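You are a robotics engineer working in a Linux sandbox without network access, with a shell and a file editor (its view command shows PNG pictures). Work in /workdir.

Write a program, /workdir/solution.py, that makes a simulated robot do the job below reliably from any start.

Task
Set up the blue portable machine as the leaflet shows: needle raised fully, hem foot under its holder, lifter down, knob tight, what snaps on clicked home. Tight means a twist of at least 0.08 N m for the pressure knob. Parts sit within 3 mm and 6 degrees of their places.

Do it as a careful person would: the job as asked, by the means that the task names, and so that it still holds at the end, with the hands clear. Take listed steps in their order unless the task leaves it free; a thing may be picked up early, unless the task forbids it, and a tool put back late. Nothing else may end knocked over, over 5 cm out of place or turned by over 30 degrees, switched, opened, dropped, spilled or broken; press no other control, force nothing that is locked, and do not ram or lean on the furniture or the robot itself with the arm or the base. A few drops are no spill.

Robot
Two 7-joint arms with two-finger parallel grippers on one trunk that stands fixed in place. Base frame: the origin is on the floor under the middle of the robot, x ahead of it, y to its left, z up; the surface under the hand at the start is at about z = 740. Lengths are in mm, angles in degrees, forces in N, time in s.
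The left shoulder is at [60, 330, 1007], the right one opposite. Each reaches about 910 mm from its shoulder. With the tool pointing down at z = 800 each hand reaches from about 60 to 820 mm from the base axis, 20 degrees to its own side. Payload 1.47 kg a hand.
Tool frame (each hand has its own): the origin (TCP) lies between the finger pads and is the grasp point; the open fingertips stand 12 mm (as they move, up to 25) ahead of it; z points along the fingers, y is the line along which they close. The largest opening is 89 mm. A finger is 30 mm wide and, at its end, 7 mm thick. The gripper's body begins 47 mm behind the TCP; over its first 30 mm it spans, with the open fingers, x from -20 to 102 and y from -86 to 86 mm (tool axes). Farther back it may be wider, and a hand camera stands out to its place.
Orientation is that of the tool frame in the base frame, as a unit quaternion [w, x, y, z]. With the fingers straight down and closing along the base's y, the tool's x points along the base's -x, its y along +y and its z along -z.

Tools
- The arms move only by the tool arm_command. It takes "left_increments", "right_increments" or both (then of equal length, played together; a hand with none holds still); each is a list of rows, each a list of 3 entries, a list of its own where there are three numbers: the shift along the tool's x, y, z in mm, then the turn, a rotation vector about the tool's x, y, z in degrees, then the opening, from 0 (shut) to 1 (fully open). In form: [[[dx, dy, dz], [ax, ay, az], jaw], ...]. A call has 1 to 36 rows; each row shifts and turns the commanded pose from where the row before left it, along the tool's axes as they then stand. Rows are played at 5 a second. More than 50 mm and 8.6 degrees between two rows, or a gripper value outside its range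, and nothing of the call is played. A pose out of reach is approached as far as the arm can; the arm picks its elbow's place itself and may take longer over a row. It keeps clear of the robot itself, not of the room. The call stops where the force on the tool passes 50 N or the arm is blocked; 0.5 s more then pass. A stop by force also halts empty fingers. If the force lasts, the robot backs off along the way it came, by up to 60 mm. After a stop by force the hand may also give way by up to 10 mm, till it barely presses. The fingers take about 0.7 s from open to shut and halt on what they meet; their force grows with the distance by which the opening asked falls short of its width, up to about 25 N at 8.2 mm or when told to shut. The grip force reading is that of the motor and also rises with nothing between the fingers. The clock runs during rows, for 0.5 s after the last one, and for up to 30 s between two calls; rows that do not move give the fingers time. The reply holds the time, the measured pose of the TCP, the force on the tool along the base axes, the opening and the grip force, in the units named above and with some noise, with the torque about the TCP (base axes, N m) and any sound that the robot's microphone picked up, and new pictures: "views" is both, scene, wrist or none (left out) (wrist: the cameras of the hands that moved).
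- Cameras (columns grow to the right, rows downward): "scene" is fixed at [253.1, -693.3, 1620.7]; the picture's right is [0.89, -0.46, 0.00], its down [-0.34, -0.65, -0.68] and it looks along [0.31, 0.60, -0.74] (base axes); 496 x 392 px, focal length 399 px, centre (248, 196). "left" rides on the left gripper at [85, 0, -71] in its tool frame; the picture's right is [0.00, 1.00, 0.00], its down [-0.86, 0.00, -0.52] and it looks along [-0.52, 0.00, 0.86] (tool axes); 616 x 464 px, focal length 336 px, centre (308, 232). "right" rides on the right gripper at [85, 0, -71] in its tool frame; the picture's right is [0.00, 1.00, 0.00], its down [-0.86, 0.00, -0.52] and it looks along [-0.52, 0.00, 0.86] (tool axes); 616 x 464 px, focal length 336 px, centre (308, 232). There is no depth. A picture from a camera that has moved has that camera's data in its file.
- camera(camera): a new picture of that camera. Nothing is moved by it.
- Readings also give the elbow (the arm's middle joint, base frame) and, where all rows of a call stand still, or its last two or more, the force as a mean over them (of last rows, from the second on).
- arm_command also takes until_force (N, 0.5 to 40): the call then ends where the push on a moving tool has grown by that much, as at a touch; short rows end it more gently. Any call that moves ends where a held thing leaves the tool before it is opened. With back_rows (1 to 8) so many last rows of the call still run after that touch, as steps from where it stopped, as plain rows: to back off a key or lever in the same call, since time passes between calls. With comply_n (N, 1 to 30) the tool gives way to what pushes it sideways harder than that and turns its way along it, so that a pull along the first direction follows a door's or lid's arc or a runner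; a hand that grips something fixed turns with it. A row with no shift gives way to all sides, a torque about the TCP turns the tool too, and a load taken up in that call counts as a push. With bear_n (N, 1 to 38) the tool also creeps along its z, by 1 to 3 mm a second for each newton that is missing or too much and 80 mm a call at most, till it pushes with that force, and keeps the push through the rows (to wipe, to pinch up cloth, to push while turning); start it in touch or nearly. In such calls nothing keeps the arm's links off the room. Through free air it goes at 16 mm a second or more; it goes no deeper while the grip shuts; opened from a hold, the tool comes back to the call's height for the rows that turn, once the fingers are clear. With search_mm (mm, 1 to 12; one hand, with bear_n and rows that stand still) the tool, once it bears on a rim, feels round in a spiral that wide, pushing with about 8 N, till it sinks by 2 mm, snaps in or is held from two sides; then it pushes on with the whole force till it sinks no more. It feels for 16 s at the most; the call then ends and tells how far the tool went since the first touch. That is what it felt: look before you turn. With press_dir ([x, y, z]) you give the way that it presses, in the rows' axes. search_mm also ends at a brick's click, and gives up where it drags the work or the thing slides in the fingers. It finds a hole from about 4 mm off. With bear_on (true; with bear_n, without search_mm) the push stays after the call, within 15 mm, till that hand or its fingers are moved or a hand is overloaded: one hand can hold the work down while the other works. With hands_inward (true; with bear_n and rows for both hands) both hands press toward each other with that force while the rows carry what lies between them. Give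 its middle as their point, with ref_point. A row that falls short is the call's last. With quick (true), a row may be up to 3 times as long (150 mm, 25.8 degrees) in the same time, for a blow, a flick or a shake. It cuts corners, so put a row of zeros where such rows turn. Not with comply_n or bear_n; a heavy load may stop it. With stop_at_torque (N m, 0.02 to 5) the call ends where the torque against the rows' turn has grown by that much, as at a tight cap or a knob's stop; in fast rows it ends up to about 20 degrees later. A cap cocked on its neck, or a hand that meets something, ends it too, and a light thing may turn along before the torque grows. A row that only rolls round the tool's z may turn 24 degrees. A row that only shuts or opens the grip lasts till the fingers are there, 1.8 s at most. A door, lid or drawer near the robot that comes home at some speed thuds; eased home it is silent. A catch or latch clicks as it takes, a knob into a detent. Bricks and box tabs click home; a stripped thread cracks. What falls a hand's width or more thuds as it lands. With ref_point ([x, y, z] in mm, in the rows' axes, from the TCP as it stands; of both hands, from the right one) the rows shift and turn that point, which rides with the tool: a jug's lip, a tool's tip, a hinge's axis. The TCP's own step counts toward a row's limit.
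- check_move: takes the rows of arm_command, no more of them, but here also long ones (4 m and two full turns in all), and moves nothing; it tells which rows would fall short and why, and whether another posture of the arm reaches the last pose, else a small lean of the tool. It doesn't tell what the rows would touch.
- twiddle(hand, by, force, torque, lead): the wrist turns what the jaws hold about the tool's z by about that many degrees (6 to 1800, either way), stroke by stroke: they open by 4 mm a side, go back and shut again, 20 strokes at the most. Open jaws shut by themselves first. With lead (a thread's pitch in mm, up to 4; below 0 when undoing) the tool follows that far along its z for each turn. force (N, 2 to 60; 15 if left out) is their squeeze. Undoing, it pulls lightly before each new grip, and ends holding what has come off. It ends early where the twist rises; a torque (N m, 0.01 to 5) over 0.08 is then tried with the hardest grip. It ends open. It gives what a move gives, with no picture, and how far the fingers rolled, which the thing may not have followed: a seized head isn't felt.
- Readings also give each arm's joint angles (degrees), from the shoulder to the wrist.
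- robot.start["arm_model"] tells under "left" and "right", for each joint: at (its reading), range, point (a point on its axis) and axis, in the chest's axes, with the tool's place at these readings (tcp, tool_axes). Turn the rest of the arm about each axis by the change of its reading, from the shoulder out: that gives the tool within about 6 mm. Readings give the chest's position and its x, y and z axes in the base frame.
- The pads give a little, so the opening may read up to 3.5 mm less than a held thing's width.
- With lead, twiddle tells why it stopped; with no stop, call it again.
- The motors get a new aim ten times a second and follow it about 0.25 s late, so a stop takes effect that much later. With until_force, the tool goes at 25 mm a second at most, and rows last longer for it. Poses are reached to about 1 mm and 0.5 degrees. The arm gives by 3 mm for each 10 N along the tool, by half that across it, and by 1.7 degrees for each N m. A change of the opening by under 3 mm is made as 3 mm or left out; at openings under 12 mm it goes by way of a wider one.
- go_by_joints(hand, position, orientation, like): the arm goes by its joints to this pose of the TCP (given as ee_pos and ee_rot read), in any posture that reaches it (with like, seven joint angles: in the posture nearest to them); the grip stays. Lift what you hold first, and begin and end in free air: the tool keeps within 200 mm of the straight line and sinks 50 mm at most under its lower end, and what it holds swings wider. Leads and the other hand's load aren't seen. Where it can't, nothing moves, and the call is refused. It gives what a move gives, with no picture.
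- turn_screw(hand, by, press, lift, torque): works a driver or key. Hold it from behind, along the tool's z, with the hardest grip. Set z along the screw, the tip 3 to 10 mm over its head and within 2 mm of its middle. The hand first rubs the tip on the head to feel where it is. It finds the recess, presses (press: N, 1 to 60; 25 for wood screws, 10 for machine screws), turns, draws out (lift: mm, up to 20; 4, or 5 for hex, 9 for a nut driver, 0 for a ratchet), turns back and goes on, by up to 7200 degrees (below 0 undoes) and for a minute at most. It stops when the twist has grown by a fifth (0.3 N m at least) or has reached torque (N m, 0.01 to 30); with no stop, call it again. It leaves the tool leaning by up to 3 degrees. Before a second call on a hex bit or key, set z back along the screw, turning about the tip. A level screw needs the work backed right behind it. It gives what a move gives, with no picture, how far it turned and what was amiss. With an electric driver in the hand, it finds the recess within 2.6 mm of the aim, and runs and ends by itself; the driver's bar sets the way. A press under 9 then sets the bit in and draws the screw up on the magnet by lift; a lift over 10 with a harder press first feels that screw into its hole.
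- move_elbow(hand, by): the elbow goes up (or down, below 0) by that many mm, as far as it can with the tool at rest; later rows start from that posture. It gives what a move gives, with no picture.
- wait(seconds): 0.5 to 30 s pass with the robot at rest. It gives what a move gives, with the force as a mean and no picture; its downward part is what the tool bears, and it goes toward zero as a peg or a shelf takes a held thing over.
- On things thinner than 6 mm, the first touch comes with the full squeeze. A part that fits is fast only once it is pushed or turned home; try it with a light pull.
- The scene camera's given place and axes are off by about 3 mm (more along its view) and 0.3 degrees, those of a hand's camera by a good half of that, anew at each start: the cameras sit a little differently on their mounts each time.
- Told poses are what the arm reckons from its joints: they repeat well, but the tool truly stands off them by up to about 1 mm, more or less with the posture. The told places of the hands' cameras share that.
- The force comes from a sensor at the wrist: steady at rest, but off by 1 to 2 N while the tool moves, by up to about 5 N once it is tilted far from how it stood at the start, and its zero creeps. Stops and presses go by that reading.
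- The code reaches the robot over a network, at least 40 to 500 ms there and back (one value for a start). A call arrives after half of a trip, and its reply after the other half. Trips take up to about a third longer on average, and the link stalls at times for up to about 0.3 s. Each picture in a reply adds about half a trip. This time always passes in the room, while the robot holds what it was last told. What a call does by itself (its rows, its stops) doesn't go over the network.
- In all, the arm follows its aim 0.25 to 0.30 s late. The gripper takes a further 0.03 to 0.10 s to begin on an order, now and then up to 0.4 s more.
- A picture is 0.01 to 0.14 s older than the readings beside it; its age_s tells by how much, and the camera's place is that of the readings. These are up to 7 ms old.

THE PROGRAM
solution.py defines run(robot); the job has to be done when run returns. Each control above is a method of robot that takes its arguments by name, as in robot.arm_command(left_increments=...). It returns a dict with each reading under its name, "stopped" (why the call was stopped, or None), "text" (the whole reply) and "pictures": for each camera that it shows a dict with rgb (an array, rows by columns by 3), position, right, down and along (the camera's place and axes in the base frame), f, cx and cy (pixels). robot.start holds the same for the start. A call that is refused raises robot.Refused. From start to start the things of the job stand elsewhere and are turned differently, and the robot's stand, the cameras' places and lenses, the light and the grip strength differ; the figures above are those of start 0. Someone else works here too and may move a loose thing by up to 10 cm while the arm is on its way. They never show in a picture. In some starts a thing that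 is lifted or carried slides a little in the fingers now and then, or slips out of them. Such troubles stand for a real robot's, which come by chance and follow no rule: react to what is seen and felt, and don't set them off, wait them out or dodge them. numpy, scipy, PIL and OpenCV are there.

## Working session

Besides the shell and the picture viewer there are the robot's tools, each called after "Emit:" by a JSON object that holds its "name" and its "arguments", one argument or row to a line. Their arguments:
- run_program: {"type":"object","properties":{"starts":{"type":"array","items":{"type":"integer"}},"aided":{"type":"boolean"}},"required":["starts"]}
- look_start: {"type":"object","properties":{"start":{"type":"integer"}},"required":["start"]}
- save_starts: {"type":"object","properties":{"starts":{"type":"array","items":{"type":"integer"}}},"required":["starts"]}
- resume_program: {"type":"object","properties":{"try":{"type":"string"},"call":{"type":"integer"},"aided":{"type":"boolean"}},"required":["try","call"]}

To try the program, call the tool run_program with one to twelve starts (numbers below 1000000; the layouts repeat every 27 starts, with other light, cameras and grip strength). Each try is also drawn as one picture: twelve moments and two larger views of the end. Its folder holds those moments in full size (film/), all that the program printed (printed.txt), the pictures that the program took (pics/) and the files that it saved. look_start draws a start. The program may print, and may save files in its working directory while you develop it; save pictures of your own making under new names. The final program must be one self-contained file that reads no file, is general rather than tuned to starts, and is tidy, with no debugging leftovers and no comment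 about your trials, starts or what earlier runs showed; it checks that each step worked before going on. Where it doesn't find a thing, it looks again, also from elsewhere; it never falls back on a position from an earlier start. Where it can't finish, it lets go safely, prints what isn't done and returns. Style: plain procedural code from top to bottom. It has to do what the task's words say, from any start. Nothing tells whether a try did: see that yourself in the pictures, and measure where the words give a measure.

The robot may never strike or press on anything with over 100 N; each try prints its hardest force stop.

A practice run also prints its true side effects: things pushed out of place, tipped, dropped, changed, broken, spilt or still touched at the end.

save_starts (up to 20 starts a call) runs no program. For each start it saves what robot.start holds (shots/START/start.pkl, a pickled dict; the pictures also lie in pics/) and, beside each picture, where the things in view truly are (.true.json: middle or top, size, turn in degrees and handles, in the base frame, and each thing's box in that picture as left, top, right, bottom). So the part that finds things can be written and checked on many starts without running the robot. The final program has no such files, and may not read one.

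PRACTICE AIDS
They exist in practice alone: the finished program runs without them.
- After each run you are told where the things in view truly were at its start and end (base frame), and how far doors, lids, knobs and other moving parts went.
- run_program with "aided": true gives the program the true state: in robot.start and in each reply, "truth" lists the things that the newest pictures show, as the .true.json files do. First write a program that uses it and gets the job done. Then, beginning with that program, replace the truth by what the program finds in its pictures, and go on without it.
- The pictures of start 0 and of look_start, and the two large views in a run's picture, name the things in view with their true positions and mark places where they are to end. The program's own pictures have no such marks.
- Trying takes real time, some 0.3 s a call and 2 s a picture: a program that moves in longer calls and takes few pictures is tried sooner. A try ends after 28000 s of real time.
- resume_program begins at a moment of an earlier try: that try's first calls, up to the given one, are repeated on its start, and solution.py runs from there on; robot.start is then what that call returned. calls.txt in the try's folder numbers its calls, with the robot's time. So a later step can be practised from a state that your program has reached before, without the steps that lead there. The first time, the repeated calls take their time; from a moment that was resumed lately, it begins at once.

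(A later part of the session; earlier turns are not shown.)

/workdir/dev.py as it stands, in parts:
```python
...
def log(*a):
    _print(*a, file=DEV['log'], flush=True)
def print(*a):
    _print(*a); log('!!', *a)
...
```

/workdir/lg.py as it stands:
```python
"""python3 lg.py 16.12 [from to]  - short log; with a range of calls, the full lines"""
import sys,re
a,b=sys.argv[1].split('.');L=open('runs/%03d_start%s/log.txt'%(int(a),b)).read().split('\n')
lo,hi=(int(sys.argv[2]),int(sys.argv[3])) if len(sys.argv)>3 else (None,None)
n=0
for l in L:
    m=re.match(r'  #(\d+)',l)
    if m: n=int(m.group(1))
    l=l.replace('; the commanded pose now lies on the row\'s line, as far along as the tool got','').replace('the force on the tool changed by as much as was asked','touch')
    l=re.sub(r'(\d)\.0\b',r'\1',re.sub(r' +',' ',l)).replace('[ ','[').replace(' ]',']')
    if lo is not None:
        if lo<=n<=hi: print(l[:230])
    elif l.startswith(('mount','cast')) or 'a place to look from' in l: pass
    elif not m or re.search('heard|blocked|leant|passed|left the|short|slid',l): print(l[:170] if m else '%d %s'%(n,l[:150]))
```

View /workdir/tmp/o1.png

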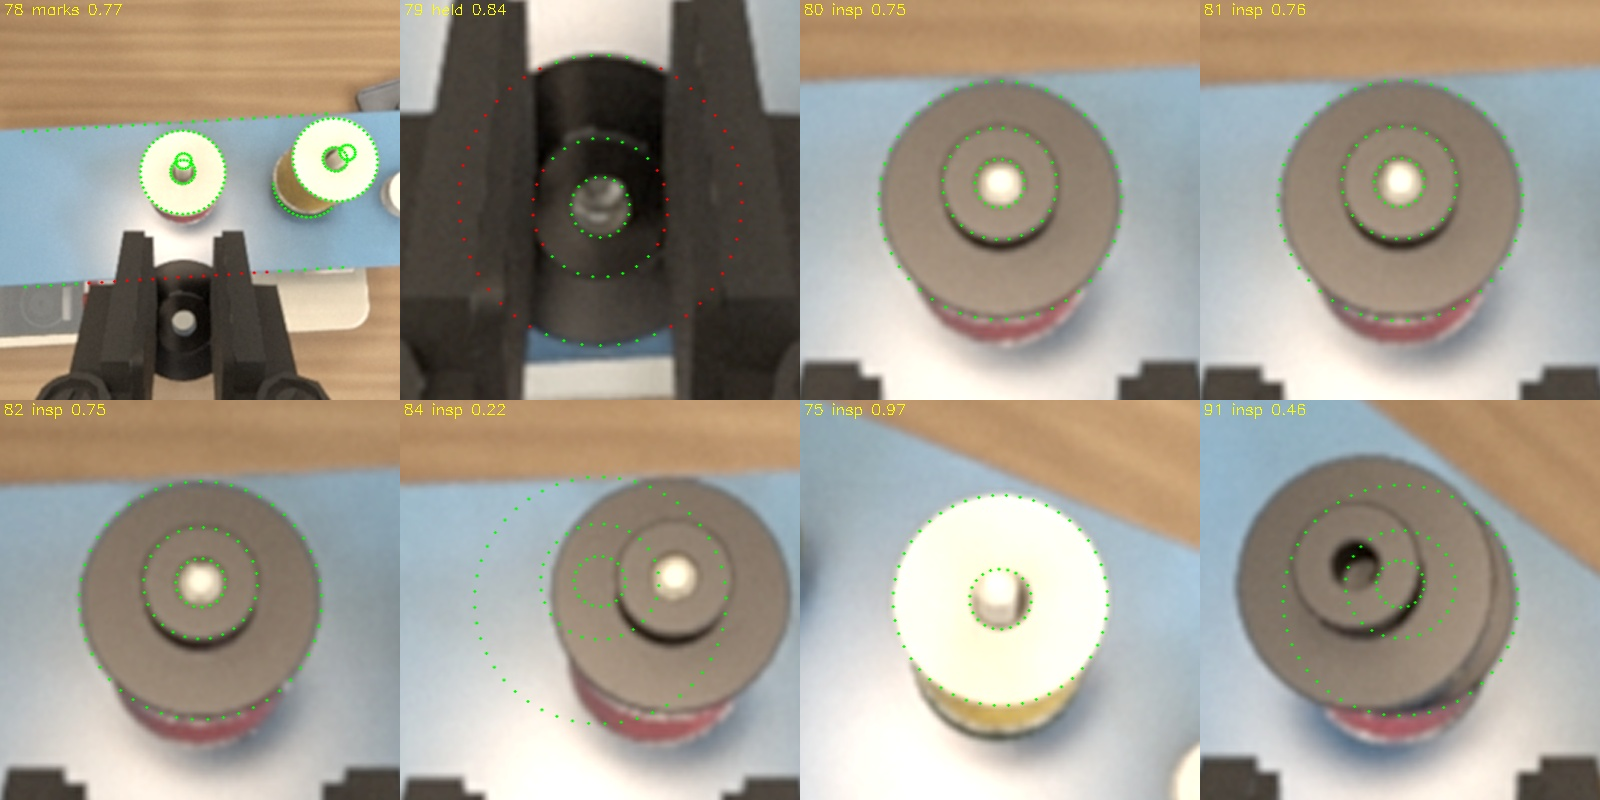

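View /workdir/tmp/o.png

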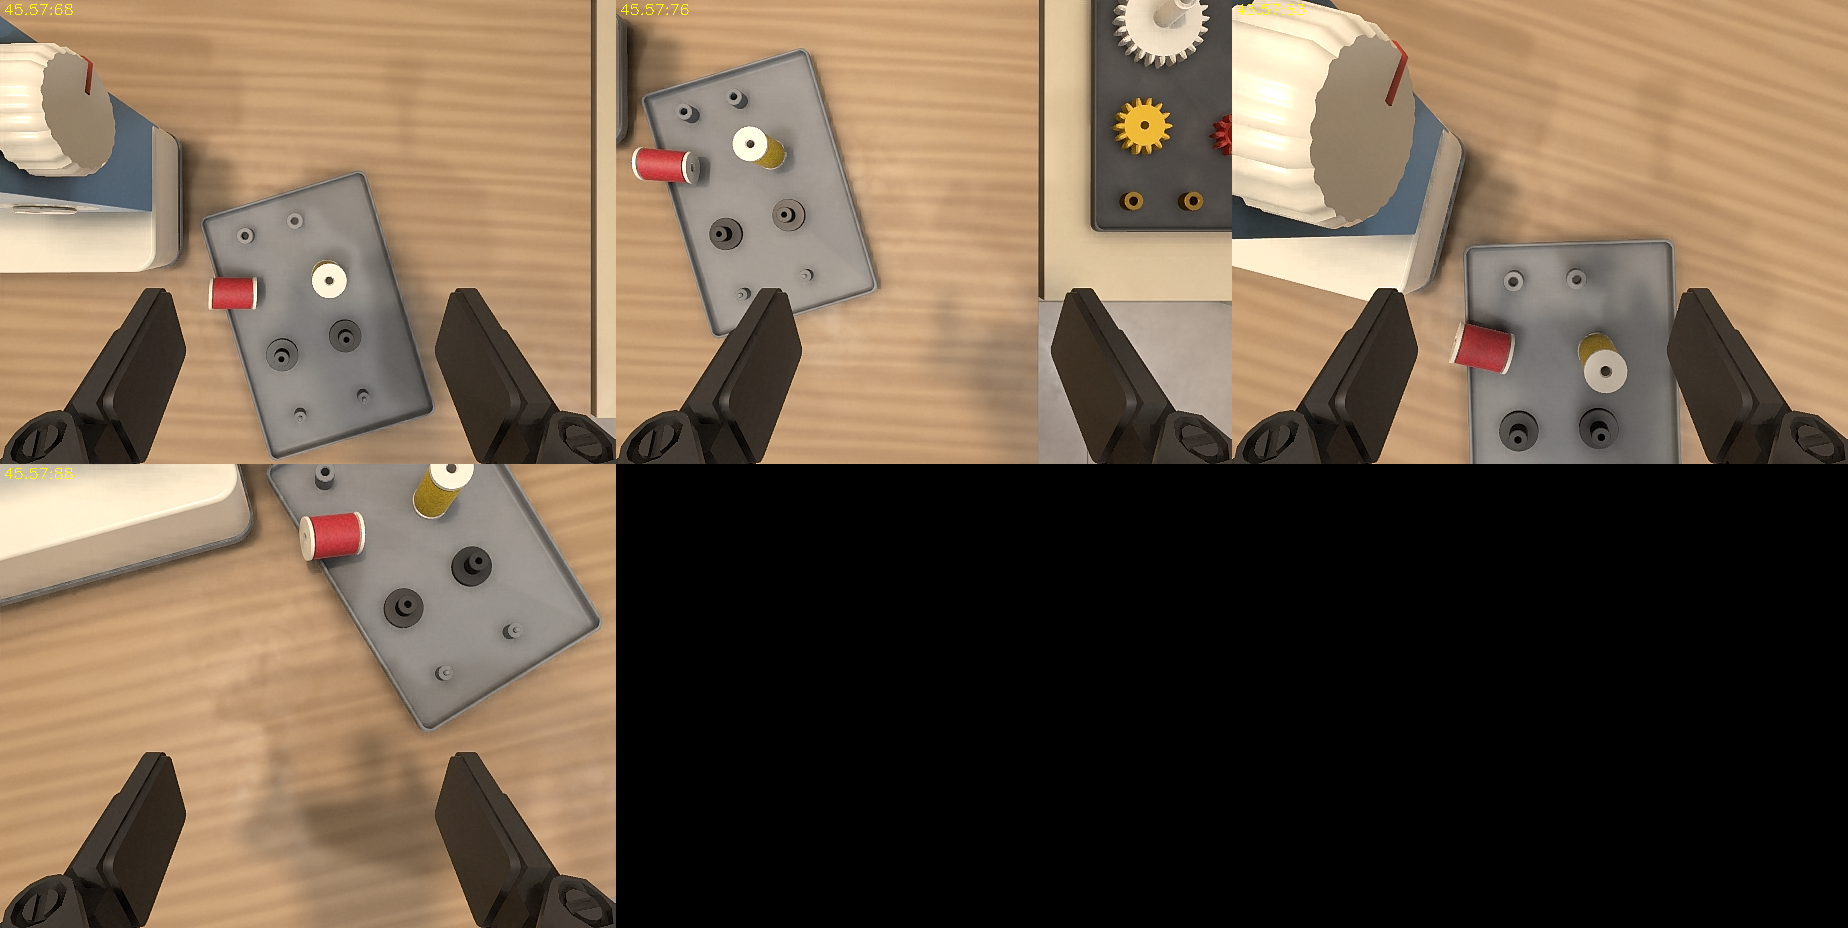

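```bash
cd /workdir && python3 lg.py 45.57 430 480 | cut -c1-260; cat src/j_grip.py
```

```text
 #430 t719 l [700.5 139.9 1013.6] F [0.1 1.5 0.2] tz -0.02 w 34.3 
 #431 t720 l [700.5 139.8 1036.9] F [0.2 1.6 -0.4] tz -0.02 w 34.3 
 #432 t723 l [654.5 152. 1045.8] F [0. 1.8 0.] tz -0.01 w 34.3 
begin_at the place of the pressure knob 0.2s ('left', 'cost 16', 'head -61 lean 27', [12, 8, 5, 104, -1, 40, 0])
 #433 t724 l [654.4 151.8 1046.2] F [-0.2 1.5 -0.1] tz -0.01 w 34.3 
 #434 P45 picture left w 34.3
inspect [-0.5 0.2 1.7 0.2 0. -0.] 1.00
fitted pressure knob [-0.5 0.2 1.7 0.2 0. -0.] clicks 2
===== fit left spool post call 434 t 724 cpu 79
 #435 t726 l [439.7 313.6 1130.5] F [-0.4 1.5 -0.2] tz -0.02 w 34.3 travel 
 #436 t729 r [575.4 -207. 874.6] F [0.1 0.2 0.] tz -0.01 w 88.8 travel 
 #437 t730 r [575.7 -206.4 874.5] F [0.2 0.3 -0.1] tz -0.01 w 88.8 
begin_at the left spool post 0.2s ('right', 'cost 22', 'head 13 lean 41', [17, 9, -4, 147, -1, -18, 2])
 #438 t731 r [575.7 -206.4 874.5] F [0.1 0.2 -0.1] tz 0.00 w 88.8 
 #439 P46 picture right w 88.8
notice 0.8s post(640,-191,747|0 0.99) reel(583,-208,743|0 0.90 red) cap(525,-225,751|0 0.85) reel(602,-270,745|0 0.78 yellow) cap(542,-288,745|0 0.77) post(655,-238,747|0 0.46)
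locate post [641.1 -191.2 747. 0. 0. -0.] 1.00 
 #440 t733 r [635.2 -193.2 861.4] F [0. 0.3 -0.2] tz 0.00 w 17.5 
 #441 t734 r [635.1 -193.3 861.5] F [0.1 0.2 -0.1] tz -0.01 w 17.5 
 #442 P47 picture right w 17.5
locate post [641.1 -191.5 747. -0. -0. 0.] 0.90 
 #443 t735 r [635.9 -192.4 861.3] F [0.1 0.2 -0.3] tz -0.00 w 17.5 
 #444 t739 r [635.2 -192.3 789.8] F [0.2 0.1 -0.6] tz 0.00 w 17.5 until_force=6 
 #445 t740 r [635.4 -193. 790.4] F [0.2 0.1 -0.3] tz -0.00 w 17.5 
 #446 t741 r [635.4 -192.7 789.3] F [0.2 0.2 -0.2] tz 0.00 w 17.5 
 #447 t742 r [635.5 -192.7 789.4] F [0.4 0.2 -0.3] tz -0.01 w 5.3 
 #448 t746 r [634.8 -192.8 861.4] F [0.3 0.1 -0.3] tz -0.01 w 5.3 
 #449 t747 r [635.2 -192.1 861.9] F [0.2 0.3 -0.2] tz 0.01 w 5.3 
 #450 t748 r [547.4 -213.5 901.6] F [0.2 0.3 -0.5] tz 0.00 w 5.3 travel 
 #451 t750 r [572.6 -52.3 1089.6] F [0.4 0.1 0.2] tz -0.01 w 5.3 
 #452 t751 r [652. -8.8 1049.6] F [0.4 0.2 0.5] tz -0.00 w 5.3 
begin_at the place of the left spool post 0.2s ('right', 'cost 6', 'head 28 lean 42', [23, 13, 6, 106, -4, 19, 3])
 #453 t752 r [651.3 -9. 1048.9] F [0.3 0. 0.1] tz 0.00 w 5.3 
 #454 P48 picture right w 5.3
held moved [-0.1 0. 0.3 0. -0. -0.] 0.92
marks [-0. 1.3 -0.2 0.3] 0.96 M [641.8 136.1 739.8] 0.20
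 #455 t753 r [693.8 15. 1042.] F [0.3 0.1 -0.1] tz 0.00 w 5.3 
 #456 t754 r [693.6 15.1 1041.3] F [0.3 0. -0.1] tz 0.00 w 5.3 
 #457 P49 picture right w 5.3
held moved [-0.1 -0. 0.2 0. 0. -0.] 0.94
 #458 t755 r [693.6 15.1 1041.4] F [0.3 0. 0.] tz 0.00 w 5.3 
 #459 t757 r [694. 16. 1031.8] F [0.3 -0.1 0.] tz -0.01 w 5.3 until_force=6 
 #460 t758 r [694.5 14.4 1032.2] F [0.2 0. 0.4] tz 0.00 w 5.3 
 #461 t759 r [693.6 15.1 1032.3] F [0.3 -0.1 0.2] tz 0.00 w 5.3 
 height 11.8
 #462 t760 r [693.6 15.1 1022.6] F [-1.1 -0.8 5.3] tz -0.00 w 5.3 until_force=6 
 #463 t761 r [693.6 15.1 1022.7] F [0.4 0.3 1.8] tz -0.00 w 5.3 
 height 2.2
 #464 t764 r [693.5 14.9 1022.2] F [-6.5 -4.4 17.4] tz -0.02 w 5.3 until_force=25 
 #465 t766 r [693.7 14.7 1021.5] F [0.8 0.1 1.2] tz -0.01 w 5.3 heard: snap
 height 1
 #466 t767 r [693.7 14.7 1021.5] F [0.3 0. 0.1] tz -0.00 w 12.7 
 #467 t768 r [694.1 15. 1041.] F [0.2 0.2 0.] tz 0.00 w 12.7 
 #468 t769 r [652.1 -8.1 1049.] F [0.4 0.2 -0.1] tz -0.01 w 12.7 
begin_at the place of the left spool post 0.1s ('right', 'cost 51', 'head 28 lean 42', [22, 13, 7, 107, -3, 19, 2])
 #469 t770 r [651.7 -7.9 1049.4] F [0.3 0.1 0.] tz -0.01 w 12.7 
 #470 P50 picture right w 12.7
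inspect [0. -0.1 0.5 0.2 -0.2 -0.] 0.91
fitted left spool post [0. -0.1 0.5 0.2 -0.2 -0.] clicks 3
===== fit right spool post call 470 t 770 cpu 81
 #471 t774 r [572.8 -50.5 1089.8] F [0.1 0.2 0.] tz -0.00 w 12.7 travel 
 #472 t776 r [489.9 -236.6 849.9] F [-0.3 1.3 -0.9] tz -0.02 w 12.7 
 #473 t777 r [579.1 -217.8 810.9] F [-0.1 0.9 1.3] tz -0.00 w 12.7 
begin_at a place to look from 0.3s ('right', 'cost 85', 'head -14 lean 61', [36, 40, -3, 136, 50, -58, -2])
 #474 t780 r [578.1 -218. 810.6] F [-0.3 1.2 -0.6] tz -0.00 w 88.8 
 #475 t780 r [578.1 -217.9 810.6] F [-0.3 1.2 -0.6] tz -0.02 w 88.8 
 #476 P51 picture right w 88.8
notice 1.1s post(655,-239,746|0 0.99) reel(602,-271,743|0 0.93 yellow)
 #477 t783 r [489.3 -236.9 849.9] F [-0.2 1.2 -0.8] tz -0.02 w 88.8 travel 
 #478 t786 r [599.9 -142.2 894.] F [0. 0.5 0.] tz -0.01 w 88.8 
 #479 t788 r [593.2 -266.9 875.6] F [0. 0.1 0.] tz -0.00 w 88.8 
 #480 t789 r [593.3 -266.7 875.4] F [0.1 0.1 0.] tz -0.00 w 88.8 
begin_at the right spool post 0.4s ('right', 'cost 39', 'head 23 lean 42', [13, 18, -25, 130, -80, -29, 56])


# ---------------------------------------------------------------- taking things up

def corner_at(point, R, width):
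    """The tool's pose, with these axes, that has the lower corners of the fingers on both sides of a point."""
    return pose(point - R @ vec(-15, 0, tip_depth(width)), R)


def hold(width, height, lean, x=0.0, y=0.0, yaw=0, skews=(0,), cost=0):
    """A grip in a part's frame, with the fingers' lower corner at this height on both sides of (x, y).

    The jaws may come askew by the given angles, and turn the part as they shut."""
    corner = vec(-0.5 - 15 * max(0, 1 - lean / 25), 0, height)
    G = flat(x, y, 0, yaw) @ corner_at(corner, aim(0, lean), width)
    return dict(G=G, width=width, height=height, centre=vec(x, y, 0), skews=skews, cost=cost)


def grip_way(kind, P, grip):
    """The poses from which a part at P is looked at, looked at again and gripped."""
    T, height = P @ grip['G'], PARTS[kind]['size'][2]
    above = shifted(T, (height - grip['height'] + 12) * Z)
    first = view_pose(P[:3, 3] + height * Z - 20 * ahead(T), 160 + radius(kind), T[:3, :3])
    return [shifted(first, max(0, above[2, 3] + 10 - first[2, 3]) * Z), above, T]


def grip_options(thing, hand, grip, cost):
    kind, P, options = thing['kind'], thing['T'], []
    straight = bearing(hand, P[:3, 3]) - yaw_of(P)
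    for skew in straight + np.arange(-105, 106, 15) if kind in ROUND else grip['skews']:
        first, above, T = grip_way(kind, swung(P, at(P, grip['centre']), Z, skew), grip)
        awkward = 0.4 * abs(skew - straight) if kind in ROUND else 3 * abs(skew)
        width = min(WIDEST, grip['width'] + 12 + (kind not in ROUND) * min(0.5 * abs(skew), 18))
        for start, gape, more in ((first, WIDEST, 0), (shifted(above, 45 * Z), WIDEST, 120), (first, max(width, 46), 140)):
            options.append(dict(hand=hand, way=[start, above, T], width=width, cost=cost + grip['cost'] + awkward + more,
                                thing=thing, grip=grip, skew=skew, gape=gape))
    return options


def holding(hand):
    held = S[hand]['held']
    if held and not held['width'] - 4.5 < S[hand]['width'] < held['width'] + 4:
        S[hand]['held'] = None
        S['lost'] = at(inv(S['machine']), here(hand)[:3, 3])
    return bool(S[hand]['held'])


def over_ground(hand, T):
    """T, where the fingertips are meant to be a millimetre over the ground, with its height put right by touching that."""
    if feel(hand, shifted(here(hand), (T[2, 3] - 3.5 - here(hand)[2, 3]) * Z), 3, step=1.5):
        return shifted(T, (here(hand)[2, 3] + 1 - T[2, 3]) * Z)
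    return T


def take(step, plan):
    """From the plan's first pose, look at the thing, grip it and lift it."""
    hand, thing, grip, kind = plan['hand'], plan['thing'], plan['grip'], step['kind']
    first, deck = look(hand), thing['deck']
    seen = [t for t in notice(first, [kind], thing['T'][:3, 3], 130, deck) if t['kind'] == kind and apart(t['T'], thing['T']) < 12]
    if not seen:
        S['things'] = [t for t in S['things'] if t is not thing]
        raise Trouble('the %s is not where it was seen' % step['name'])
    if thread_of(seen[0]) != step.get('thread', thread_of(seen[0])):
        raise Trouble('this %s has other thread' % kind)
    P = seen[0]['T'] = locate([first], kind, seen[0]['T'], deck)[0]
    if kind in ROUND:
        P = flat(*P[:3, 3], yaw_of(thing['T']))
    elif abs(wrap(yaw_of(P) - yaw_of(thing['T']))) > 12 or P[:3, 2] @ thing['T'][:3, 2] < 0.99:
        raise Trouble('the %s lies otherwise than it seemed' % step['name'])
    skew = plan['skew'] and plan['skew'] + wrap(yaw_of(thing['T']) - yaw_of(P))
    S[hand]['jaw'] = plan['width']
    go(hand, grip_way(kind, swung(P, at(P, grip['centre']), Z, skew), grip)[1], rest=2)
    second = look(hand)
    Q = locate([first, second], kind, P, deck)[0]
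    if fit_part([in_the_open(second, deck)], PARTS[kind], Q, [0.1] * 6, (1.5,))[1] < 0.3:
        raise Trouble('the %s does not stay where it was seen' % step['name'])
    Q = swung(Q, at(Q, grip['centre']), Z, skew)
    too_low = TABLE + (deck or 4 * (Q[2, 3] > TABLE + 2)) + 1 - Q[2, 3] - grip['height']
    T = shifted(Q @ grip['G'], max(0, too_low) * Z)
    G, above = inv(Q) @ T, shifted(T, (here(hand)[2, 3] - T[2, 3]) * Z)
    go(hand, above)
    if feel(hand, T, 6, step=5) and here(hand)[2, 3] > T[2, 3] + 2:
        go(hand, above)
        raise Trouble('the fingers met something on their way to the %s' % step['name'])
    settle(hand, over_ground(hand, T) if kind == 'foot' and too_low > -1 else T)
    if jaws(hand, 0) > 11 and kind == 'foot':
        G = shifted(G, 0.22 * (S[hand]['width'] - 11) * Y)
    S[hand]['held'] = dict(kind=kind, G=G, first=G, width=grip['width'], grip=grip, thing=seen[0], tried=False)
    if not holding(hand):
        jaws(hand, plan['width'])
        go(hand, above)
        raise Trouble('the jaws did not shut on the %s' % step['name'])
    S['things'] = [t for t in S['things'] if t is not seen[0]]
    go(hand, above, step=5)
    go(hand, plan['way'][0] if deck else shifted(T, max(45, above[2, 3] - T[2, 3]) * Z), step=12)


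def slip_of(P, Q):
    """How far a part that was gripped at P has gone ahead or aside, has sunk and has tipped when it is at Q."""
    D = inv(P) @ Q
    return vec(np.linalg.norm(D[:2, 3]), abs(D[2, 3]), np.degrees(np.arccos(min(D[2, 2], 1))))


def slid_fits(pic, shape, P, pinch, spread):
    """Fits of a held part that may have slid far from P, or tipped about the pinch; sinking straight is likeliest."""
    grid = np.array([(a, z, tilt) for tilt in range(-24, 25, 2) for a in np.arange(-6, 6.1, 0.5) for z in range(-20, 4, 2)])
    tipped = {tilt: swung(P, at(P, pinch), pic['tool'][:3, 1], tilt) for tilt in set(grid[:, 2])}
    guesses = [shifted(tipped[tilt], a * ahead(pic['tool']) + z * Z) for a, z, tilt in grid]
    edges = edges_seen(shape, P, pic)
    support = edge_support(pic, np.array([placed(G, edges) for G in guesses]), 1.2)
    tops = [np.argsort(np.abs(grid) @ doubt - support)[:n] for doubt, n in (((1, 0, 1), 3), ((0.005, 0, 1), 3), ((0.005, 0, 0.002), 8))]
    return [fit_part([pic], shape, guesses[k], spread, (3, 2, 1.5)) for k in np.unique(np.concatenate(tops))]


def measure_held(hand, pic):
    """Find how the part truly sits in the fingers, where it may have slid or tipped; gives the picture with the part masked."""
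    if not holding(hand):
        raise Trouble('the part has left the fingers')
    held = S[hand]['held']
    kind, bare = held['kind'], dict(pic, hidden=0 * pic['hidden'])
    first, last = (pic['tool'] @ inv(held[G]) for G in ('first', 'G'))
    shape = {**PARTS[kind], **PARTS[kind].get('held', {})}
    points = at(first, shape['edges'][:, :3])
    x, y, _ = at(inv(pic['tool']), points).T
    beside = np.abs(y) - S[hand]['width'] / 2
    shape['edges'] = shape['edges'][shows(pic, points) | (x > 17) | (beside < -0.7) | (beside > 36)]
    aside, roll, twist = dict(foot=(0.01, 0.4, 0.01), cover=(0.8, 1.5, 1.5), extension=(0.8, 0.4, 1.5)).get(kind, (0.8, 0.4, 0.01))
    fits = [fit_part([bare], shape, P, (1.5, aside, 0.8, roll, 0.4, twist), (5, 3, 2, 1.5)) for P in (first, last)]
    if fits[0][1] < 0.7 and kind != 'foot':
        pinch = held['grip']['centre'] + (held['grip']['height'] + 8) * Z
        fits += slid_fits(bare, shape, first, pinch, (0.4, aside, 2, roll, 0.3, twist))
    Q, share = max(fits, key=lambda fit: fit[1] - min(np.minimum(slip_of(first, fit[0]) * 0.03, 0.12).sum(), 0.27))
    if share > 0.4:
        held['G'] = inv(Q) @ pic['tool']
    return masked(pic, pic['tool'] @ inv(held['G']), shape['boxes'])


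def sunk(held):
    """How far the held part seems to have slid down since it was gripped."""
    return max(0, held['G'][2, 3] - held['first'][2, 3])


def let_go(hand, rise):
    jaws(hand, S[hand]['held']['width'] + 7)
    S[hand]['held'] = None
    lift(hand, rise, step=8)


def bare_spots(pics, reach):
    """Places in front of the machine where one of the pictures shows nothing but table within reach."""
    pics = [in_the_open(pic) for pic in pics if pic]
    disc = np.vstack([ring(r, 0)[:, :3] for r in np.arange(5, reach + 1, 8)])

    def bare(pic, points):
        seen, wood = shows(pic, points), likeness(sample(pic['tone'], project(pic, points)), 'wood')
        return seen.mean() > 0.9 and coloured(pic, points, 'wood') > 0.8 and np.mean(wood[seen] < 0.2) < 0.01

    spots = [at(S['machine'], (x, y, 0)) for x in range(-100, -260, -30) for y in range(-240, 280, 40)]
    return [p for p in spots if any(bare(pic, p + disc) for pic in pics)]


def set_down(hand, regrips=()):
    """Put the held part on the bare table, so that it can be taken with one of the regrips (hand and grip) if any are given."""
    held = S[hand]['held']
    kind, options = held['kind'], []
    lean = np.degrees(np.arccos(-held['G'][2, 2]))

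    def askew(arm, T):
        return abs(wrap(np.degrees(np.arctan2(*ahead(T)[1::-1])) - bearing(arm, T[:3, 3])))

    def test(option):
        thing = dict(kind=kind, T=option['P'])
        plan = choose([o for arm, grip in regrips for o in grip_options(thing, arm, grip, 0)])
        return not regrips or (plan is not None and plan['cost'] < 250)

    def views():
        if not S['setbacks']:
            yield S['views']
        for y in (30, -150, 200):
            yield [measure_held(hand, look_at(at(S['machine'], (-170 - 3 * (lean - 31), y, 0)), 380, (lean,), (hand,)))]

    for pics in views():
        for spot in bare_spots(pics, radius(kind) + 22):
            for P in [flat(*spot, yaw) for yaw in range(0, 360, 20)]:
                T = P @ held['G']
                costs = [askew(arm, P @ grip['G']) * (kind not in ROUND) + 0.3 * abs(np.linalg.norm((spot - SHOULDER[arm])[:2]) - 520)
                         for arm, grip in regrips]
                if askew(hand, T) < 110 or lean < 20:
                    options.append(dict(hand=hand, way=[shifted(T, 40 * Z), T], width=held['width'] + 7, cost=1.5 * min(costs, default=0), P=P, test=test))
        if choose(options):
            break
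    plan = begin_at(options, 'a bare place on the table')
    measure_held(hand, look(hand))
    T = plan['P'] @ held['G']
    go(hand, shifted(T, 22 * Z))
    feel(hand, shifted(T, -(sunk(held) + 3) * Z), 4)
    P = here(hand) @ inv(held['G'])
    let_go(hand, PARTS[kind]['size'][2] + 15)
    S['things'].append({**held['thing'], 'deck': 0, 'T': flat(*P[:2, 3], TABLE, yaw_of(P))})


def fetch(step):
    """Take the step's part in a grip with which it can be put in place, and give the hand that has it.

    It goes by way of the table if it cannot be gripped so where it lies, or if it did not go in as it is held."""
    onward = {}
    for hand in HANDS:
        for k, grip in enumerate(step['holds']):
            plan = choose(seat_options(step, hand, grip), False)
            onward[hand, k] = 0.5 * plan['cost'] if plan else None
    final = [(hand, step['holds'][k]) for (hand, k), cost in onward.items() if cost is not None]
    if not final:
        survey(-120, 0, 250)
        raise Trouble('the way to the place of the %s is not clear' % step['name'])
    for _ in range(4):
        for hand in filter(holding, HANDS):
            held = S[hand]['held']
            if step['topples'] or (not held['tried'] and any(hand == arm and held['grip'] is grip for arm, grip in final)):
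                held['tried'] = True
                return hand
            set_down(hand, final)
        options = []
        for thing in seek(step):
            doubt = 150 * max(0, 0.8 - thing['score'])
            for (hand, k), cost in onward.items():
                options += grip_options(thing, hand, step['holds'][k], doubt + ((NEVER if step['topples'] else 400) if cost is None else cost))
            for hand in HANDS:
                for grip in step['other_holds']:
                    options += grip_options(thing, hand, grip, doubt + 400)
        take(step, begin_at(options, 'the ' + step['name']))
    raise Trouble('the %s cannot be gripped as it has to be' % step['name'])
```

```bash
cd /workdir && cat src/d_move.py src/e_world.py
```

```text
# ---------------------------------------------------------------- moving

def note(reply):
    for hand in HANDS:
        if hand + '_ee_pos' in reply:
            w, x, y, z = reply[hand + '_ee_rot']
            S[hand].update(T=pose(reply[hand + '_ee_pos'], Rotation.from_quat([x, y, z, w]).as_matrix()),
                           joints=np.array(reply[hand + '_joint angles'], float),
                           force=np.array(reply[hand + '_ft_force'], float),
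                           torque=np.array(reply[hand + '_ft_torque'], float),
                           width=float(reply[hand + '_grip_width']))
    sounds = ' '.join(reply['text'].split('heard:')[1:])
    S['clicks'] += any(word in sounds for word in ('click', 'snap', 'pop'))
    return reply


def here(hand):
    return S[hand]['T']


def other(hand):
    return HANDS[hand == 'left']


def play(hand, rows, **options):
    """Play rows of shift and turn with the opening that the hand was last told."""
    rows = [[list(map(float, r[:3])), list(map(float, r[3:])), float(S[hand]['jaw'] / WIDEST)] for r in rows]
    for k in range(0, len(rows), 36):
        reply = note(S['robot'].arm_command(**{hand + '_increments': rows[k:k + 36]}, **options))
        if reply['stopped']:
            break
    return reply


def glide(hand, *way, step=20.0, degrees=6.0, rest=0, **options):
    """Take the tool straight through these poses; step is the length of a row."""
    rows, last = [], here(hand)
    for T in way:
        for P in between(last, T, step, degrees):
            D, last = inv(last) @ P, P
            rows.append(np.r_[D[:3, 3], rotvec(D[:3, :3])])
    return play(hand, rows + [np.zeros(6)] * rest, **options)


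def upset(hand, stopped):
    """The trouble that a stop in free air means; a posture in which the arm met something is shunned from then on."""
    if 'blocked' in stopped or 'leant on' in stopped:
        S['sore'].append(S[hand]['joints'])
    return Trouble(stopped) if 'held thing' in stopped else Moved(stopped)


def go(hand, *way, **options):
    """Glide through free air."""
    reply = glide(hand, *way, **options)
    stopped = reply['stopped'] or ('leant on' in reply['text'] and 'the arm leant on something')
    if not stopped and np.linalg.norm(here(hand)[:3, 3] - way[-1][:3, 3]) > 3:
        stopped = glide(hand, way[-1], step=5, rest=1, until_force=6)['stopped']
    if stopped:
        raise upset(hand, stopped)


def settle(hand, T, loose=0 * X):
    """Bring the tool, which is close by, to T within a few tenths of a millimetre, unless something resists.

    Along the direction loose, and in its turn, it then need not be as exact."""
    idle = S[hand]['force']
    for _ in range(8 if loose.any() else 5):
        D = inv(here(hand)) @ T
        miss, off = np.r_[D[:3, 3], rotvec(D[:3, :3])], T[:3, 3] - here(hand)[:3, 3]
        error = np.abs(np.r_[off - 0.6 * (off @ loose) * loose, 0.5 * miss[3:]]).max()
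        if not 0.35 < error < 3.5 or np.linalg.norm(S[hand]['force'] - idle) > 2.5:
            return
        play(hand, [0.6 * miss, np.zeros(6)])


def feel(hand, T, force, step=3.0):
    """Glide to T or until the push has grown by the force, and end without pushing; tells whether it has."""
    stopped = glide(hand, T, step=step, degrees=3, until_force=force)['stopped']
    if stopped and 'force on the tool' not in stopped:
        raise upset(hand, stopped)
    short = here(hand)[:3, 3] - T[:3, 3]
    if not stopped and np.linalg.norm(short) > 2:
        glide(hand, shifted(here(hand), short), step=8)
    return bool(stopped)


def feel_round(hand):
    """Bear on a rim and feel round for the way in, then ease off."""
    down = (-Z @ here(hand)[:3, :3]).tolist()
    play(hand, [np.zeros(6)] * 6, bear_n=10, press_dir=down, search_mm=4)
    play(hand, [np.zeros(6)] * 5, bear_n=1, press_dir=down)


def lift(hand, by, step=12.0):
    go(hand, shifted(here(hand), by * Z), step=step)


def jaws(hand, width):
    S[hand]['jaw'] = min(width, WIDEST)
    play(hand, [np.zeros(6)] * 2)
    return S[hand]['width']


# ---------------------------------------------------------------- planning

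def load_balls(hand):
    """What the hand holds, as balls in the tool's frame."""
    held = S[hand]['held']
    if not held:
        return []
    x, y, z = PARTS[held['kind']]['size']
    r = min(x, y, max(z / 2, 7))
    spread = [np.linspace(r - half, half - r, int(half / r + 0.9)) if half > r else [0] for half in (x, y, z / 2)]
    centres = at(inv(held['G']), [(a, b, c + z / 2) for a in spread[0] for b in spread[1] for c in spread[2]])
    return np.c_[centres, np.full(len(centres), r * 1.15)]


def clearances(hand, joints, blocks, width, load=()):
    """For rows of joint angles, the arm's balls and each one's distance from the blocks and from the other arm at rest."""
    centres, radii = arm_balls(hand, joints, width, load)
    theirs, their_radii = arm_balls(other(hand), S[other(hand)]['rest'], WIDEST)
    away = np.linalg.norm(centres[:, :, None] - theirs[0, FINGERS::2], axis=-1) - their_radii[FINGERS::2]
    return centres, np.minimum(gaps(centres, radii, blocks), away.min(2) - radii - 30)


def hand_room(way, width, blocks, fingers):
    """The least distance of the hand from the blocks at these poses; with fingers, of those too, leaving out table and trays."""
    balls = hand_balls(width)
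    centres = np.array([at(T, balls[:, :3]) for T in way])
    room = gaps(centres[:, FINGERS:], balls[FINGERS:, 3], blocks).min()
    return min(room, 3 + gaps(centres[:, :FINGERS], balls[:FINGERS, 3], blocks[1 + len(S['trays']):]).min()) if fingers else room


def way_strain(hand, joints, way, blocks):
    """For rows of joint angles at the first pose of a way, how awkward its worst point is."""
    worst = 0
    for T in [way[0]] + [P for A, B in zip(way, way[1:]) for P in between(A, B, 50, 20)]:
        joints, miss = follow(hand, joints, T)
        gap = clearances(hand, joints, blocks, 0)[1][:, -ARM:]
        tight = np.interp(gap.min(1), (0, 12, 35), (450, 35, 0)) + 8 * np.maximum(0, 35 - gap[:, -3:].min(1))
        sore = 400 * np.any([np.abs(joints - q).max(1) < 20 for q in S['sore']], 0)
        worst = np.maximum(worst, strain(hand, joints) + NEVER * ((miss > 1.5) | (gap.min(1) < 0)) + tight + sore)
    return worst


def best_posture(hand, way, blocks):
    """The posture at the first pose from which the arm best follows the others, and how awkward that is."""
    start = postures(hand, way[0])
    if not len(start):
        return None, np.inf
    cost = strain(hand, start) + 0.04 * np.abs(start - S[hand]['joints']).sum(1)
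    cost += 0.15 * max(0, -way[-1][1, 3] * np.sign(SHOULDER[hand][1]))
    cost += 3 * np.maximum(0, 10 - clearances(hand, start, blocks, 0)[1][:, -ARM:].min(1))
    keep = np.argsort(cost)[:90:2]
    cost = 0.5 * cost[keep] + way_strain(hand, start[keep], way, blocks)
    return start[keep][cost.argmin()], cost.min()


def choose(options, fingers=True):
    """The best of the options with its posture, or None if none will do.

    Each is a dict with hand, way, width and cost, and maybe a last test,
    or the thing that it reaches for and the opening (gape) with which it first looks at that."""
    best, blocks = None, {}
    queue = [(option['cost'], k, False) for k, option in enumerate(options)]
    heapq.heapify(queue)
    while queue and queue[0][0] < (best['cost'] - 15 if best else NEVER):
        cost, k, has_room = heapq.heappop(queue)
        option = options[k]
        hand, way, thing = option['hand'], option['way'], option.get('thing')
        if id(thing) not in blocks:
            blocks[id(thing)] = obstacles(thing)
        if has_room:
            joints, more = best_posture(hand, way, blocks[id(thing)])
            if cost + more < (best['cost'] if best else NEVER) and option.get('test', lambda option: True)(option):
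                best = dict(option, joints=joints, cost=cost + more)
        else:
            room = hand_room(way, option['width'], blocks[id(thing)], fingers)
            room = min(room, hand_room(way[:1], option['gape'], blocks[id(thing)], True)) if thing else room
            heapq.heappush(queue, (cost + 5 * max(0, 15 - room) + NEVER * (room < 2), k, True))
    return best


def stepping_stones(hand, joints):
    """Postures above and behind this one."""
    T, out = tool_pose(hand, joints), []
    inward = unit((SHOULDER[hand] - T[:3, 3]) * (1, 1, 0))
    for up, back in ((40, 0), (40, 90), (90, 0), (150, 60), (260, 60), (1120 - T[2, 3], 0), (1130 - T[2, 3], 170)):
        q = joints[None]
        for P in between(T, shifted(T, up * Z + back * inward), 40, 15):
            q, miss = follow(hand, q, P)
        if miss[0] < 2:
            out.append(q[0])
    return out


def bow(hand, a, b):
    """How far a point ahead of the tool strays from a straight line when the joints go evenly from a to b."""
    arm = links(hand, np.linspace(a, b, 13))
    points = arm['p'] + 80 * arm['R'][:, :, 2]
    return np.linalg.norm(points - np.linspace(points[0], points[-1], 13), axis=1).max()


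def find_route(hand, goal, barred):
    """Postures that lead to the goal with the arm clear all the way, without the barred legs; None if there are none."""
    blocks, width, load, now = obstacles(), S[hand]['width'], load_balls(hand), S[hand]['joints']
    ends, room = clearances(hand, np.array([now, goal]), blocks, width, load)

    def clear(a, b):
        if any(min(np.abs(np.r_[a, b] - leg).max(), np.abs(np.r_[b, a] - leg).max()) < 3 for leg in barred):
            return False
        joints = np.linspace(a, b, int(np.abs(b - a).max() / 2) + 3)
        if bow(hand, a, b) > 300:
            return False
        centres, gap = clearances(hand, joints, blocks, width, load)
        need = np.min([room[k] - 3 + 0.08 * np.linalg.norm(centres - ends[k], axis=-1) for k in (0, 1)], 0)
        return bool(np.all(gap > np.minimum(need, 25)))

    if clear(now, goal):
        return [goal]
    home = S[hand]['rest']
    trees = [[now]], [[goal]]
    hints = [stepping_stones(hand, q) + [home] for q in (now, goal)]
    for n in range(2000):
        near, far = trees[n % 2], trees[1 - n % 2]
        base = near[CHANCE.integers(len(near))][-1]
        q = base + CHANCE.normal(size=7) * CHANCE.choice([2, 6, 20]) + CHANCE.uniform(0, 0.3) ** 2 * 3 * (home - base)
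        q = hints[n % 2].pop(0) if hints[n % 2] else q
        path = min(near, key=lambda path: np.linalg.norm(path[-1] - q))
        if strain(hand, q[None])[0] < NEVER and clear(path[-1], q):
            near.append(path + [q])
            for rest in sorted(far, key=lambda path: np.linalg.norm(path[-1] - q))[:2]:
                if clear(q, rest[-1]):
                    stones, route = (near[-1] + rest[::-1])[::1 - 2 * (n % 2)], []
                    while len(stones) > 1:
                        stones = stones[next(k for k in range(len(stones) - 1, 0, -1) if k == 1 or clear(stones[0], stones[k])):]
                        route.append(stones[0])
                    return route
    return None


def take_leg(hand, goal):
    """Go evenly by the joints to a posture; tells whether the arm got there.

    With a load the robot takes only ways that are nearly straight, so the leg is cut into short ones,
    and the tool is led along those that it will not take."""
    start = S[hand]['joints']
    stray, swing = (25, 45) if S[hand]['held'] else (120, 360)
    stops = np.linspace(start, goal, int(max(np.sqrt(bow(hand, start, goal) / stray), np.abs(goal - start).max() / swing)) + 2)
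    for last, joints in zip(stops, stops[1:]):
        T = tool_pose(hand, joints)
        x, y, z, w = Rotation.from_matrix(T[:3, :3]).as_quat()
        try:
            reply = note(S['robot'].go_by_joints(hand=hand, position=T[:3, 3].tolist(), orientation=[w, x, y, z], like=joints.tolist()))
            if reply['stopped']:
                raise upset(hand, reply['stopped'])
        except S['robot'].Refused:
            if not S[hand]['held']:
                return False
            go(hand, *[tool_pose(hand, q) for q in np.linspace(last, joints, 4)[1:]], rest=1)
        arm, wanted = links(hand, S[hand]['joints']), links(hand, joints)
        if np.linalg.norm(arm['elbow'] - wanted['elbow']) > 90 or np.linalg.norm(arm['p'] - wanted['p']) > 10:
            return False
    return True


def travel(hand, goal):
    """Go to a posture by a clear route; tells whether that worked."""
    barred, S[hand]['way'] = [], None
    for _ in range(4):
        route = find_route(hand, goal, barred)
        if route is None:
            break
        for joints in route:
            start = S[hand]['joints']
            if not take_leg(hand, joints):
                barred += [np.r_[start, joints], np.r_[S[hand]['joints'], joints]]
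                break
        else:
            return True
    return False


def park(hand):
    if np.abs(S[hand]['joints'] - S[hand]['rest']).max() > 15 and not travel(hand, S[hand]['rest']):
        raise Trouble('the %s arm does not get back to its rest' % hand)


def ready(plan):
    """Whether the tool is at the plan's first pose, in a posture that is about as good as the planned one."""
    hand, way = plan['hand'], plan['way']
    now, planned = way_strain(hand, np.array([S[hand]['joints'], plan['joints']]), way, obstacles(plan.get('thing')))
    return np.all(np.abs(here(hand) - way[0]) < (0.05, 0.05, 0.05, 10)) and now < planned + 120


def begin_at(options, what, fingers=True):
    """Go to the first pose of the best option that the robot will go to, and give that option.

    After setbacks the choice is left more to chance, so that the same way is not tried over and over."""
    options = [dict(o, cost=o['cost'] + CHANCE.uniform(0, 40 * min(S['setbacks'], 4))) for o in options]
    for _ in range(4):
        plan = choose(options, fingers)
        if plan is None:
            break
        hand, first = plan['hand'], plan['way'][0]
        park(other(hand))
        if plan.get('gape', WIDEST) < S[hand]['jaw']:
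            jaws(hand, plan['gape'])
        if not ready(plan):
            travel(hand, plan['joints'])
        if ready(plan):
            if 'gape' in plan:
                jaws(hand, plan['gape'])
            S[hand]['way'] = plan['way']
            return plan
        options = [o for o in options if o['hand'] != hand or np.any(np.abs(o['way'][0] - first) > (0.2, 0.2, 0.2, 30))]
    raise Trouble('no arm reaches ' + what)


def back_out(hand):
    """Leave the last place of work by the way on which the tool came; what is stuck there is let go."""
    way, S[hand]['way'] = S[hand]['way'], None
    if way and len(way) > 1 and np.linalg.norm(here(hand)[:3, 3] - way[0][:3, 3]) > 10:
        if not S[hand]['held'] and S[hand]['jaw'] == 0 and S[hand]['width'] > 2:
            jaws(hand, S[hand]['width'] + 10)
        if glide(hand, way[1], step=5, degrees=3, until_force=10)['stopped'] and holding(hand):
            jaws(hand, S[hand]['width'] + 7)
            S[hand]['held'] = None
            glide(hand, way[1], step=5, degrees=3, until_force=10)
        glide(hand, way[0], step=5, degrees=3, until_force=10)


# ---------------------------------------------------------------- the machine and the room
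# The machine's frame has its origin on the table under the middle of the bobbin pit, x to the back, y to the left.
# DECKS are the heights at which a loose part may lie, the table's and the machine's, with their bounds.

BED, TOP = 62.0, 237.0
STUD, WINDER = vec(56.4, 3.5, 238.8), vec(50.5, -221, 238.5)
SOCKETS = {'left': vec(56.6, -118.5, 247), 'right': vec(56.6, -172.7, 247)}
WHEEL, LIFTER = vec(55, -285, 186), vec(64, -64, 150)
BODY = [(19, 92.5, -40, 39, 120, TOP), (19, 92.5, -256, 39, 163, TOP), (8, 92.5, -262, -173, 0, 163), (24, 86, -290, -256, 155, 217),
        (-33, 97, -262, 43, 0, BED), (-37, 101, -270, 102, 0, 12), (-17, 64, -76, -52, 145, 155), (42, 64, -8, 12, 70, 120)]
DECKS = {0: (-900, 900, -900, 900), 12: (-37, 101, 43, 102), BED: (-33, 97, -262, 100), TOP: (19, 92.5, -256, 39)}
WALLS = [(-900, 800, 552, 900, 0, 1500), (400, 800, -900, 900, 0, 1500)]
LEAFLET = pose((182, 0, 0), turn(Y, 35)), (0, 150, 118, 560, 0, 310)

TOP_LINES = np.vstack([line((x, -225, TOP), (x, 15, TOP), 40) for x in (18.8, 92.3)])
STUD_EDGES = arc(STUD, 8.8, 30)
WINDER_EDGES = arc(WINDER, 8.15, 28)
SOCKET_EDGES = {side: np.vstack([arc(p, 9, 30), arc(p, 3, 14)]) for side, p in SOCKETS.items()}
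RECESS_EDGES = rectangle(-24.6, 24.6, -36.8, 36.8, BED, 2.5)
RING_EDGES = np.vstack([arc(vec(0, 0, 44.3), r, 44) for r in (20.7, 16.8)])
PLATE_EDGES = np.vstack([rectangle(26.4, 76, -32, 32, BED), rectangle(43.2, 45.2, -3.5, 3.5, BED, 1.2)]
                        + [rectangle(33.8, 61.2, s * 4.7, s * 7.05, BED, 2) for s in (1, -1)])
RAIL_EDGES = np.vstack([line((x, 48, z), (x, 93, z), 16) for x, z in ((54.4, 11.8), (54.4, 15.5), (56.2, 18), (71.8, 18))]
                       + [line((57, 93.9, 18), (71, 93.9, 18), 6), line((-15, 101.4, 11.8), (85, 101.4, 11.8), 30)])
MARKS = np.vstack([TOP_LINES, STUD_EDGES, WINDER_EDGES, *SOCKET_EDGES.values(), RECESS_EDGES, RING_EDGES, PLATE_EDGES, RAIL_EDGES])


def obstacles(but=None):
    """The room as blocks; the table and the trays come first."""
    M = S['machine']
    if M is None:
        return [block(np.eye(4), 250, 1500, -1500, 1500, 0, 1020), block(np.eye(4), -500, 1500, 560, 900, 0, 2000)]
    blocks = [block(M, -900, 800, -900, 900, -200, 0)] + [block(pose(p), -70, 70, -70, 70, 0, 10) for p in S['trays']]
    blocks += [block(pose(S['room'][:3, 3]), *wall) for wall in WALLS]
    studs = [(x - 9, x + 9, y - 9, y + 9, TOP, z) for (x, y, _), z in zip([STUD, WINDER, *SOCKETS.values()], (254, 256, 247, 247))]
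    blocks += [block(M, *b) for b in BODY + studs] + [block(M @ LEAFLET[0], *LEAFLET[1])]
    things = [(t['kind'], t['T']) for t in S['things'] if t is not but] + [(kind, M @ T) for kind, T in S['fitted'] + S['placed']]
    for kind, T in things:
        blocks += [block(T, *box) for box in PARTS[kind]['boxes']]
    return blocks
```

```bash
cd /workdir && cat > tmp/slips.py <<'E'
import glob,re,collections
n=0
zs=collections.defaultdict(list)
for f in sorted(glob.glob('runs/*/log.txt')):
    run=int(f.split('/')[1][:3])
    part='';last=''
    txt=open(f).read()
    if 'fit hem foot' in txt and 'fit bobbin case' in txt: n+=1
    for l in txt.split('\n'):
        m=re.match(r'===== fit (.*) call',l)
        if m: part=m.group(1)
        if l.startswith(' #'): last=l
        if l.startswith(' #') and ('held thing' in l or 'thud' in l): print(f.split('/')[1],part,l[:200])
        elif '!!' in l and 'left the fingers' in l: print(f.split('/')[1],part,l[:100], last[:100])
        m=re.match(r'(?:fitted|NOT FITTED) (.*) \[(.*)\]',l)
        if m and run>=36: zs[m.group(1)].append([float(x) for x in m.group(2).split()][:3])
print(n)
import numpy as np
for k,v in zs.items():
    v=np.array(v); print(k,len(v),v.mean(0).round(1),v.std(0).round(1),v.min(0),v.max(0))
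E
python3 tmp/slips.py
```

```text
44
hem foot 38 [-0.5 -0.1  0. ] [1.  0.5 0. ] [-2. -1.  0.] [1.5 1.  0. ]
hook cover 38 [ 0.  -0.1  1.4] [0.4 0.2 0.4] [-1.4 -0.6  0.9] [0.5 0.1 2.6]
bobbin case 20 [ 0.2 -0.2  0.2] [0.3 0.4 0.2] [-0.5 -0.8 -0.2] [0.8 0.4 0.6]
wound bobbin 20 [-0.3 -0.2  0.4] [0.4 0.4 0.4] [-1.  -1.  -0.4] [0.5 0.5 1.1]
bed extension 19 [0.1 0.1 0.3] [0.4 0.3 0.5] [-0.7 -0.4 -0.4] [1.  0.8 1.5]
empty bobbin 19 [-0.1  0.1  1.2] [0.1 0.2 0.4] [-0.3 -0.3  0.5] [0.2 0.5 2. ]
pressure knob 19 [ 0. -0.  2.] [0.3 0.2 0.4] [-0.8 -0.3  1.5] [0.6 0.3 2.9]
left spool post 19 [ 0.2 -0.1  0.5] [0.2 0.2 0.4] [-0.1 -0.3  0.1] [0.5 0.3 1.7]
right spool post 19 [0.1 0.1 0.4] [0.2 0.2 0.4] [-0.2 -0.2 -0.2] [0.5 0.4 1.1]
left felt 19 [ 0.1 -0.  -0.1] [0.5 0.4 0.6] [-0.8 -0.7 -1.1] [0.9 0.9 1. ]
right felt 19 [ 0.1  0.1 -0. ] [0.5 0.2 0.6] [-1.2 -0.5 -1.2] [0.7 0.4 0.7]
red reel 18 [0.2 0.1 1. ] [0.4 0.3 0.6] [-0.5 -0.7  0.1] [0.8 0.5 2.5]
yellow reel 18 [0.4 0.2 0.7] [0.4 0.5 0.6] [-0.6 -1.  -0. ] [0.9 0.9 2. ]
left spool cap 19 [-0.  -0.   1.4] [0.2 0.3 0.9] [-0.6 -0.5 -1.3] [0.3 0.6 3.7]
right spool cap 18 [-0.2  0.1  1.6] [0.4 0.3 1.1] [-1.3 -0.4  0.7] [0.2 0.9 5.5]
```

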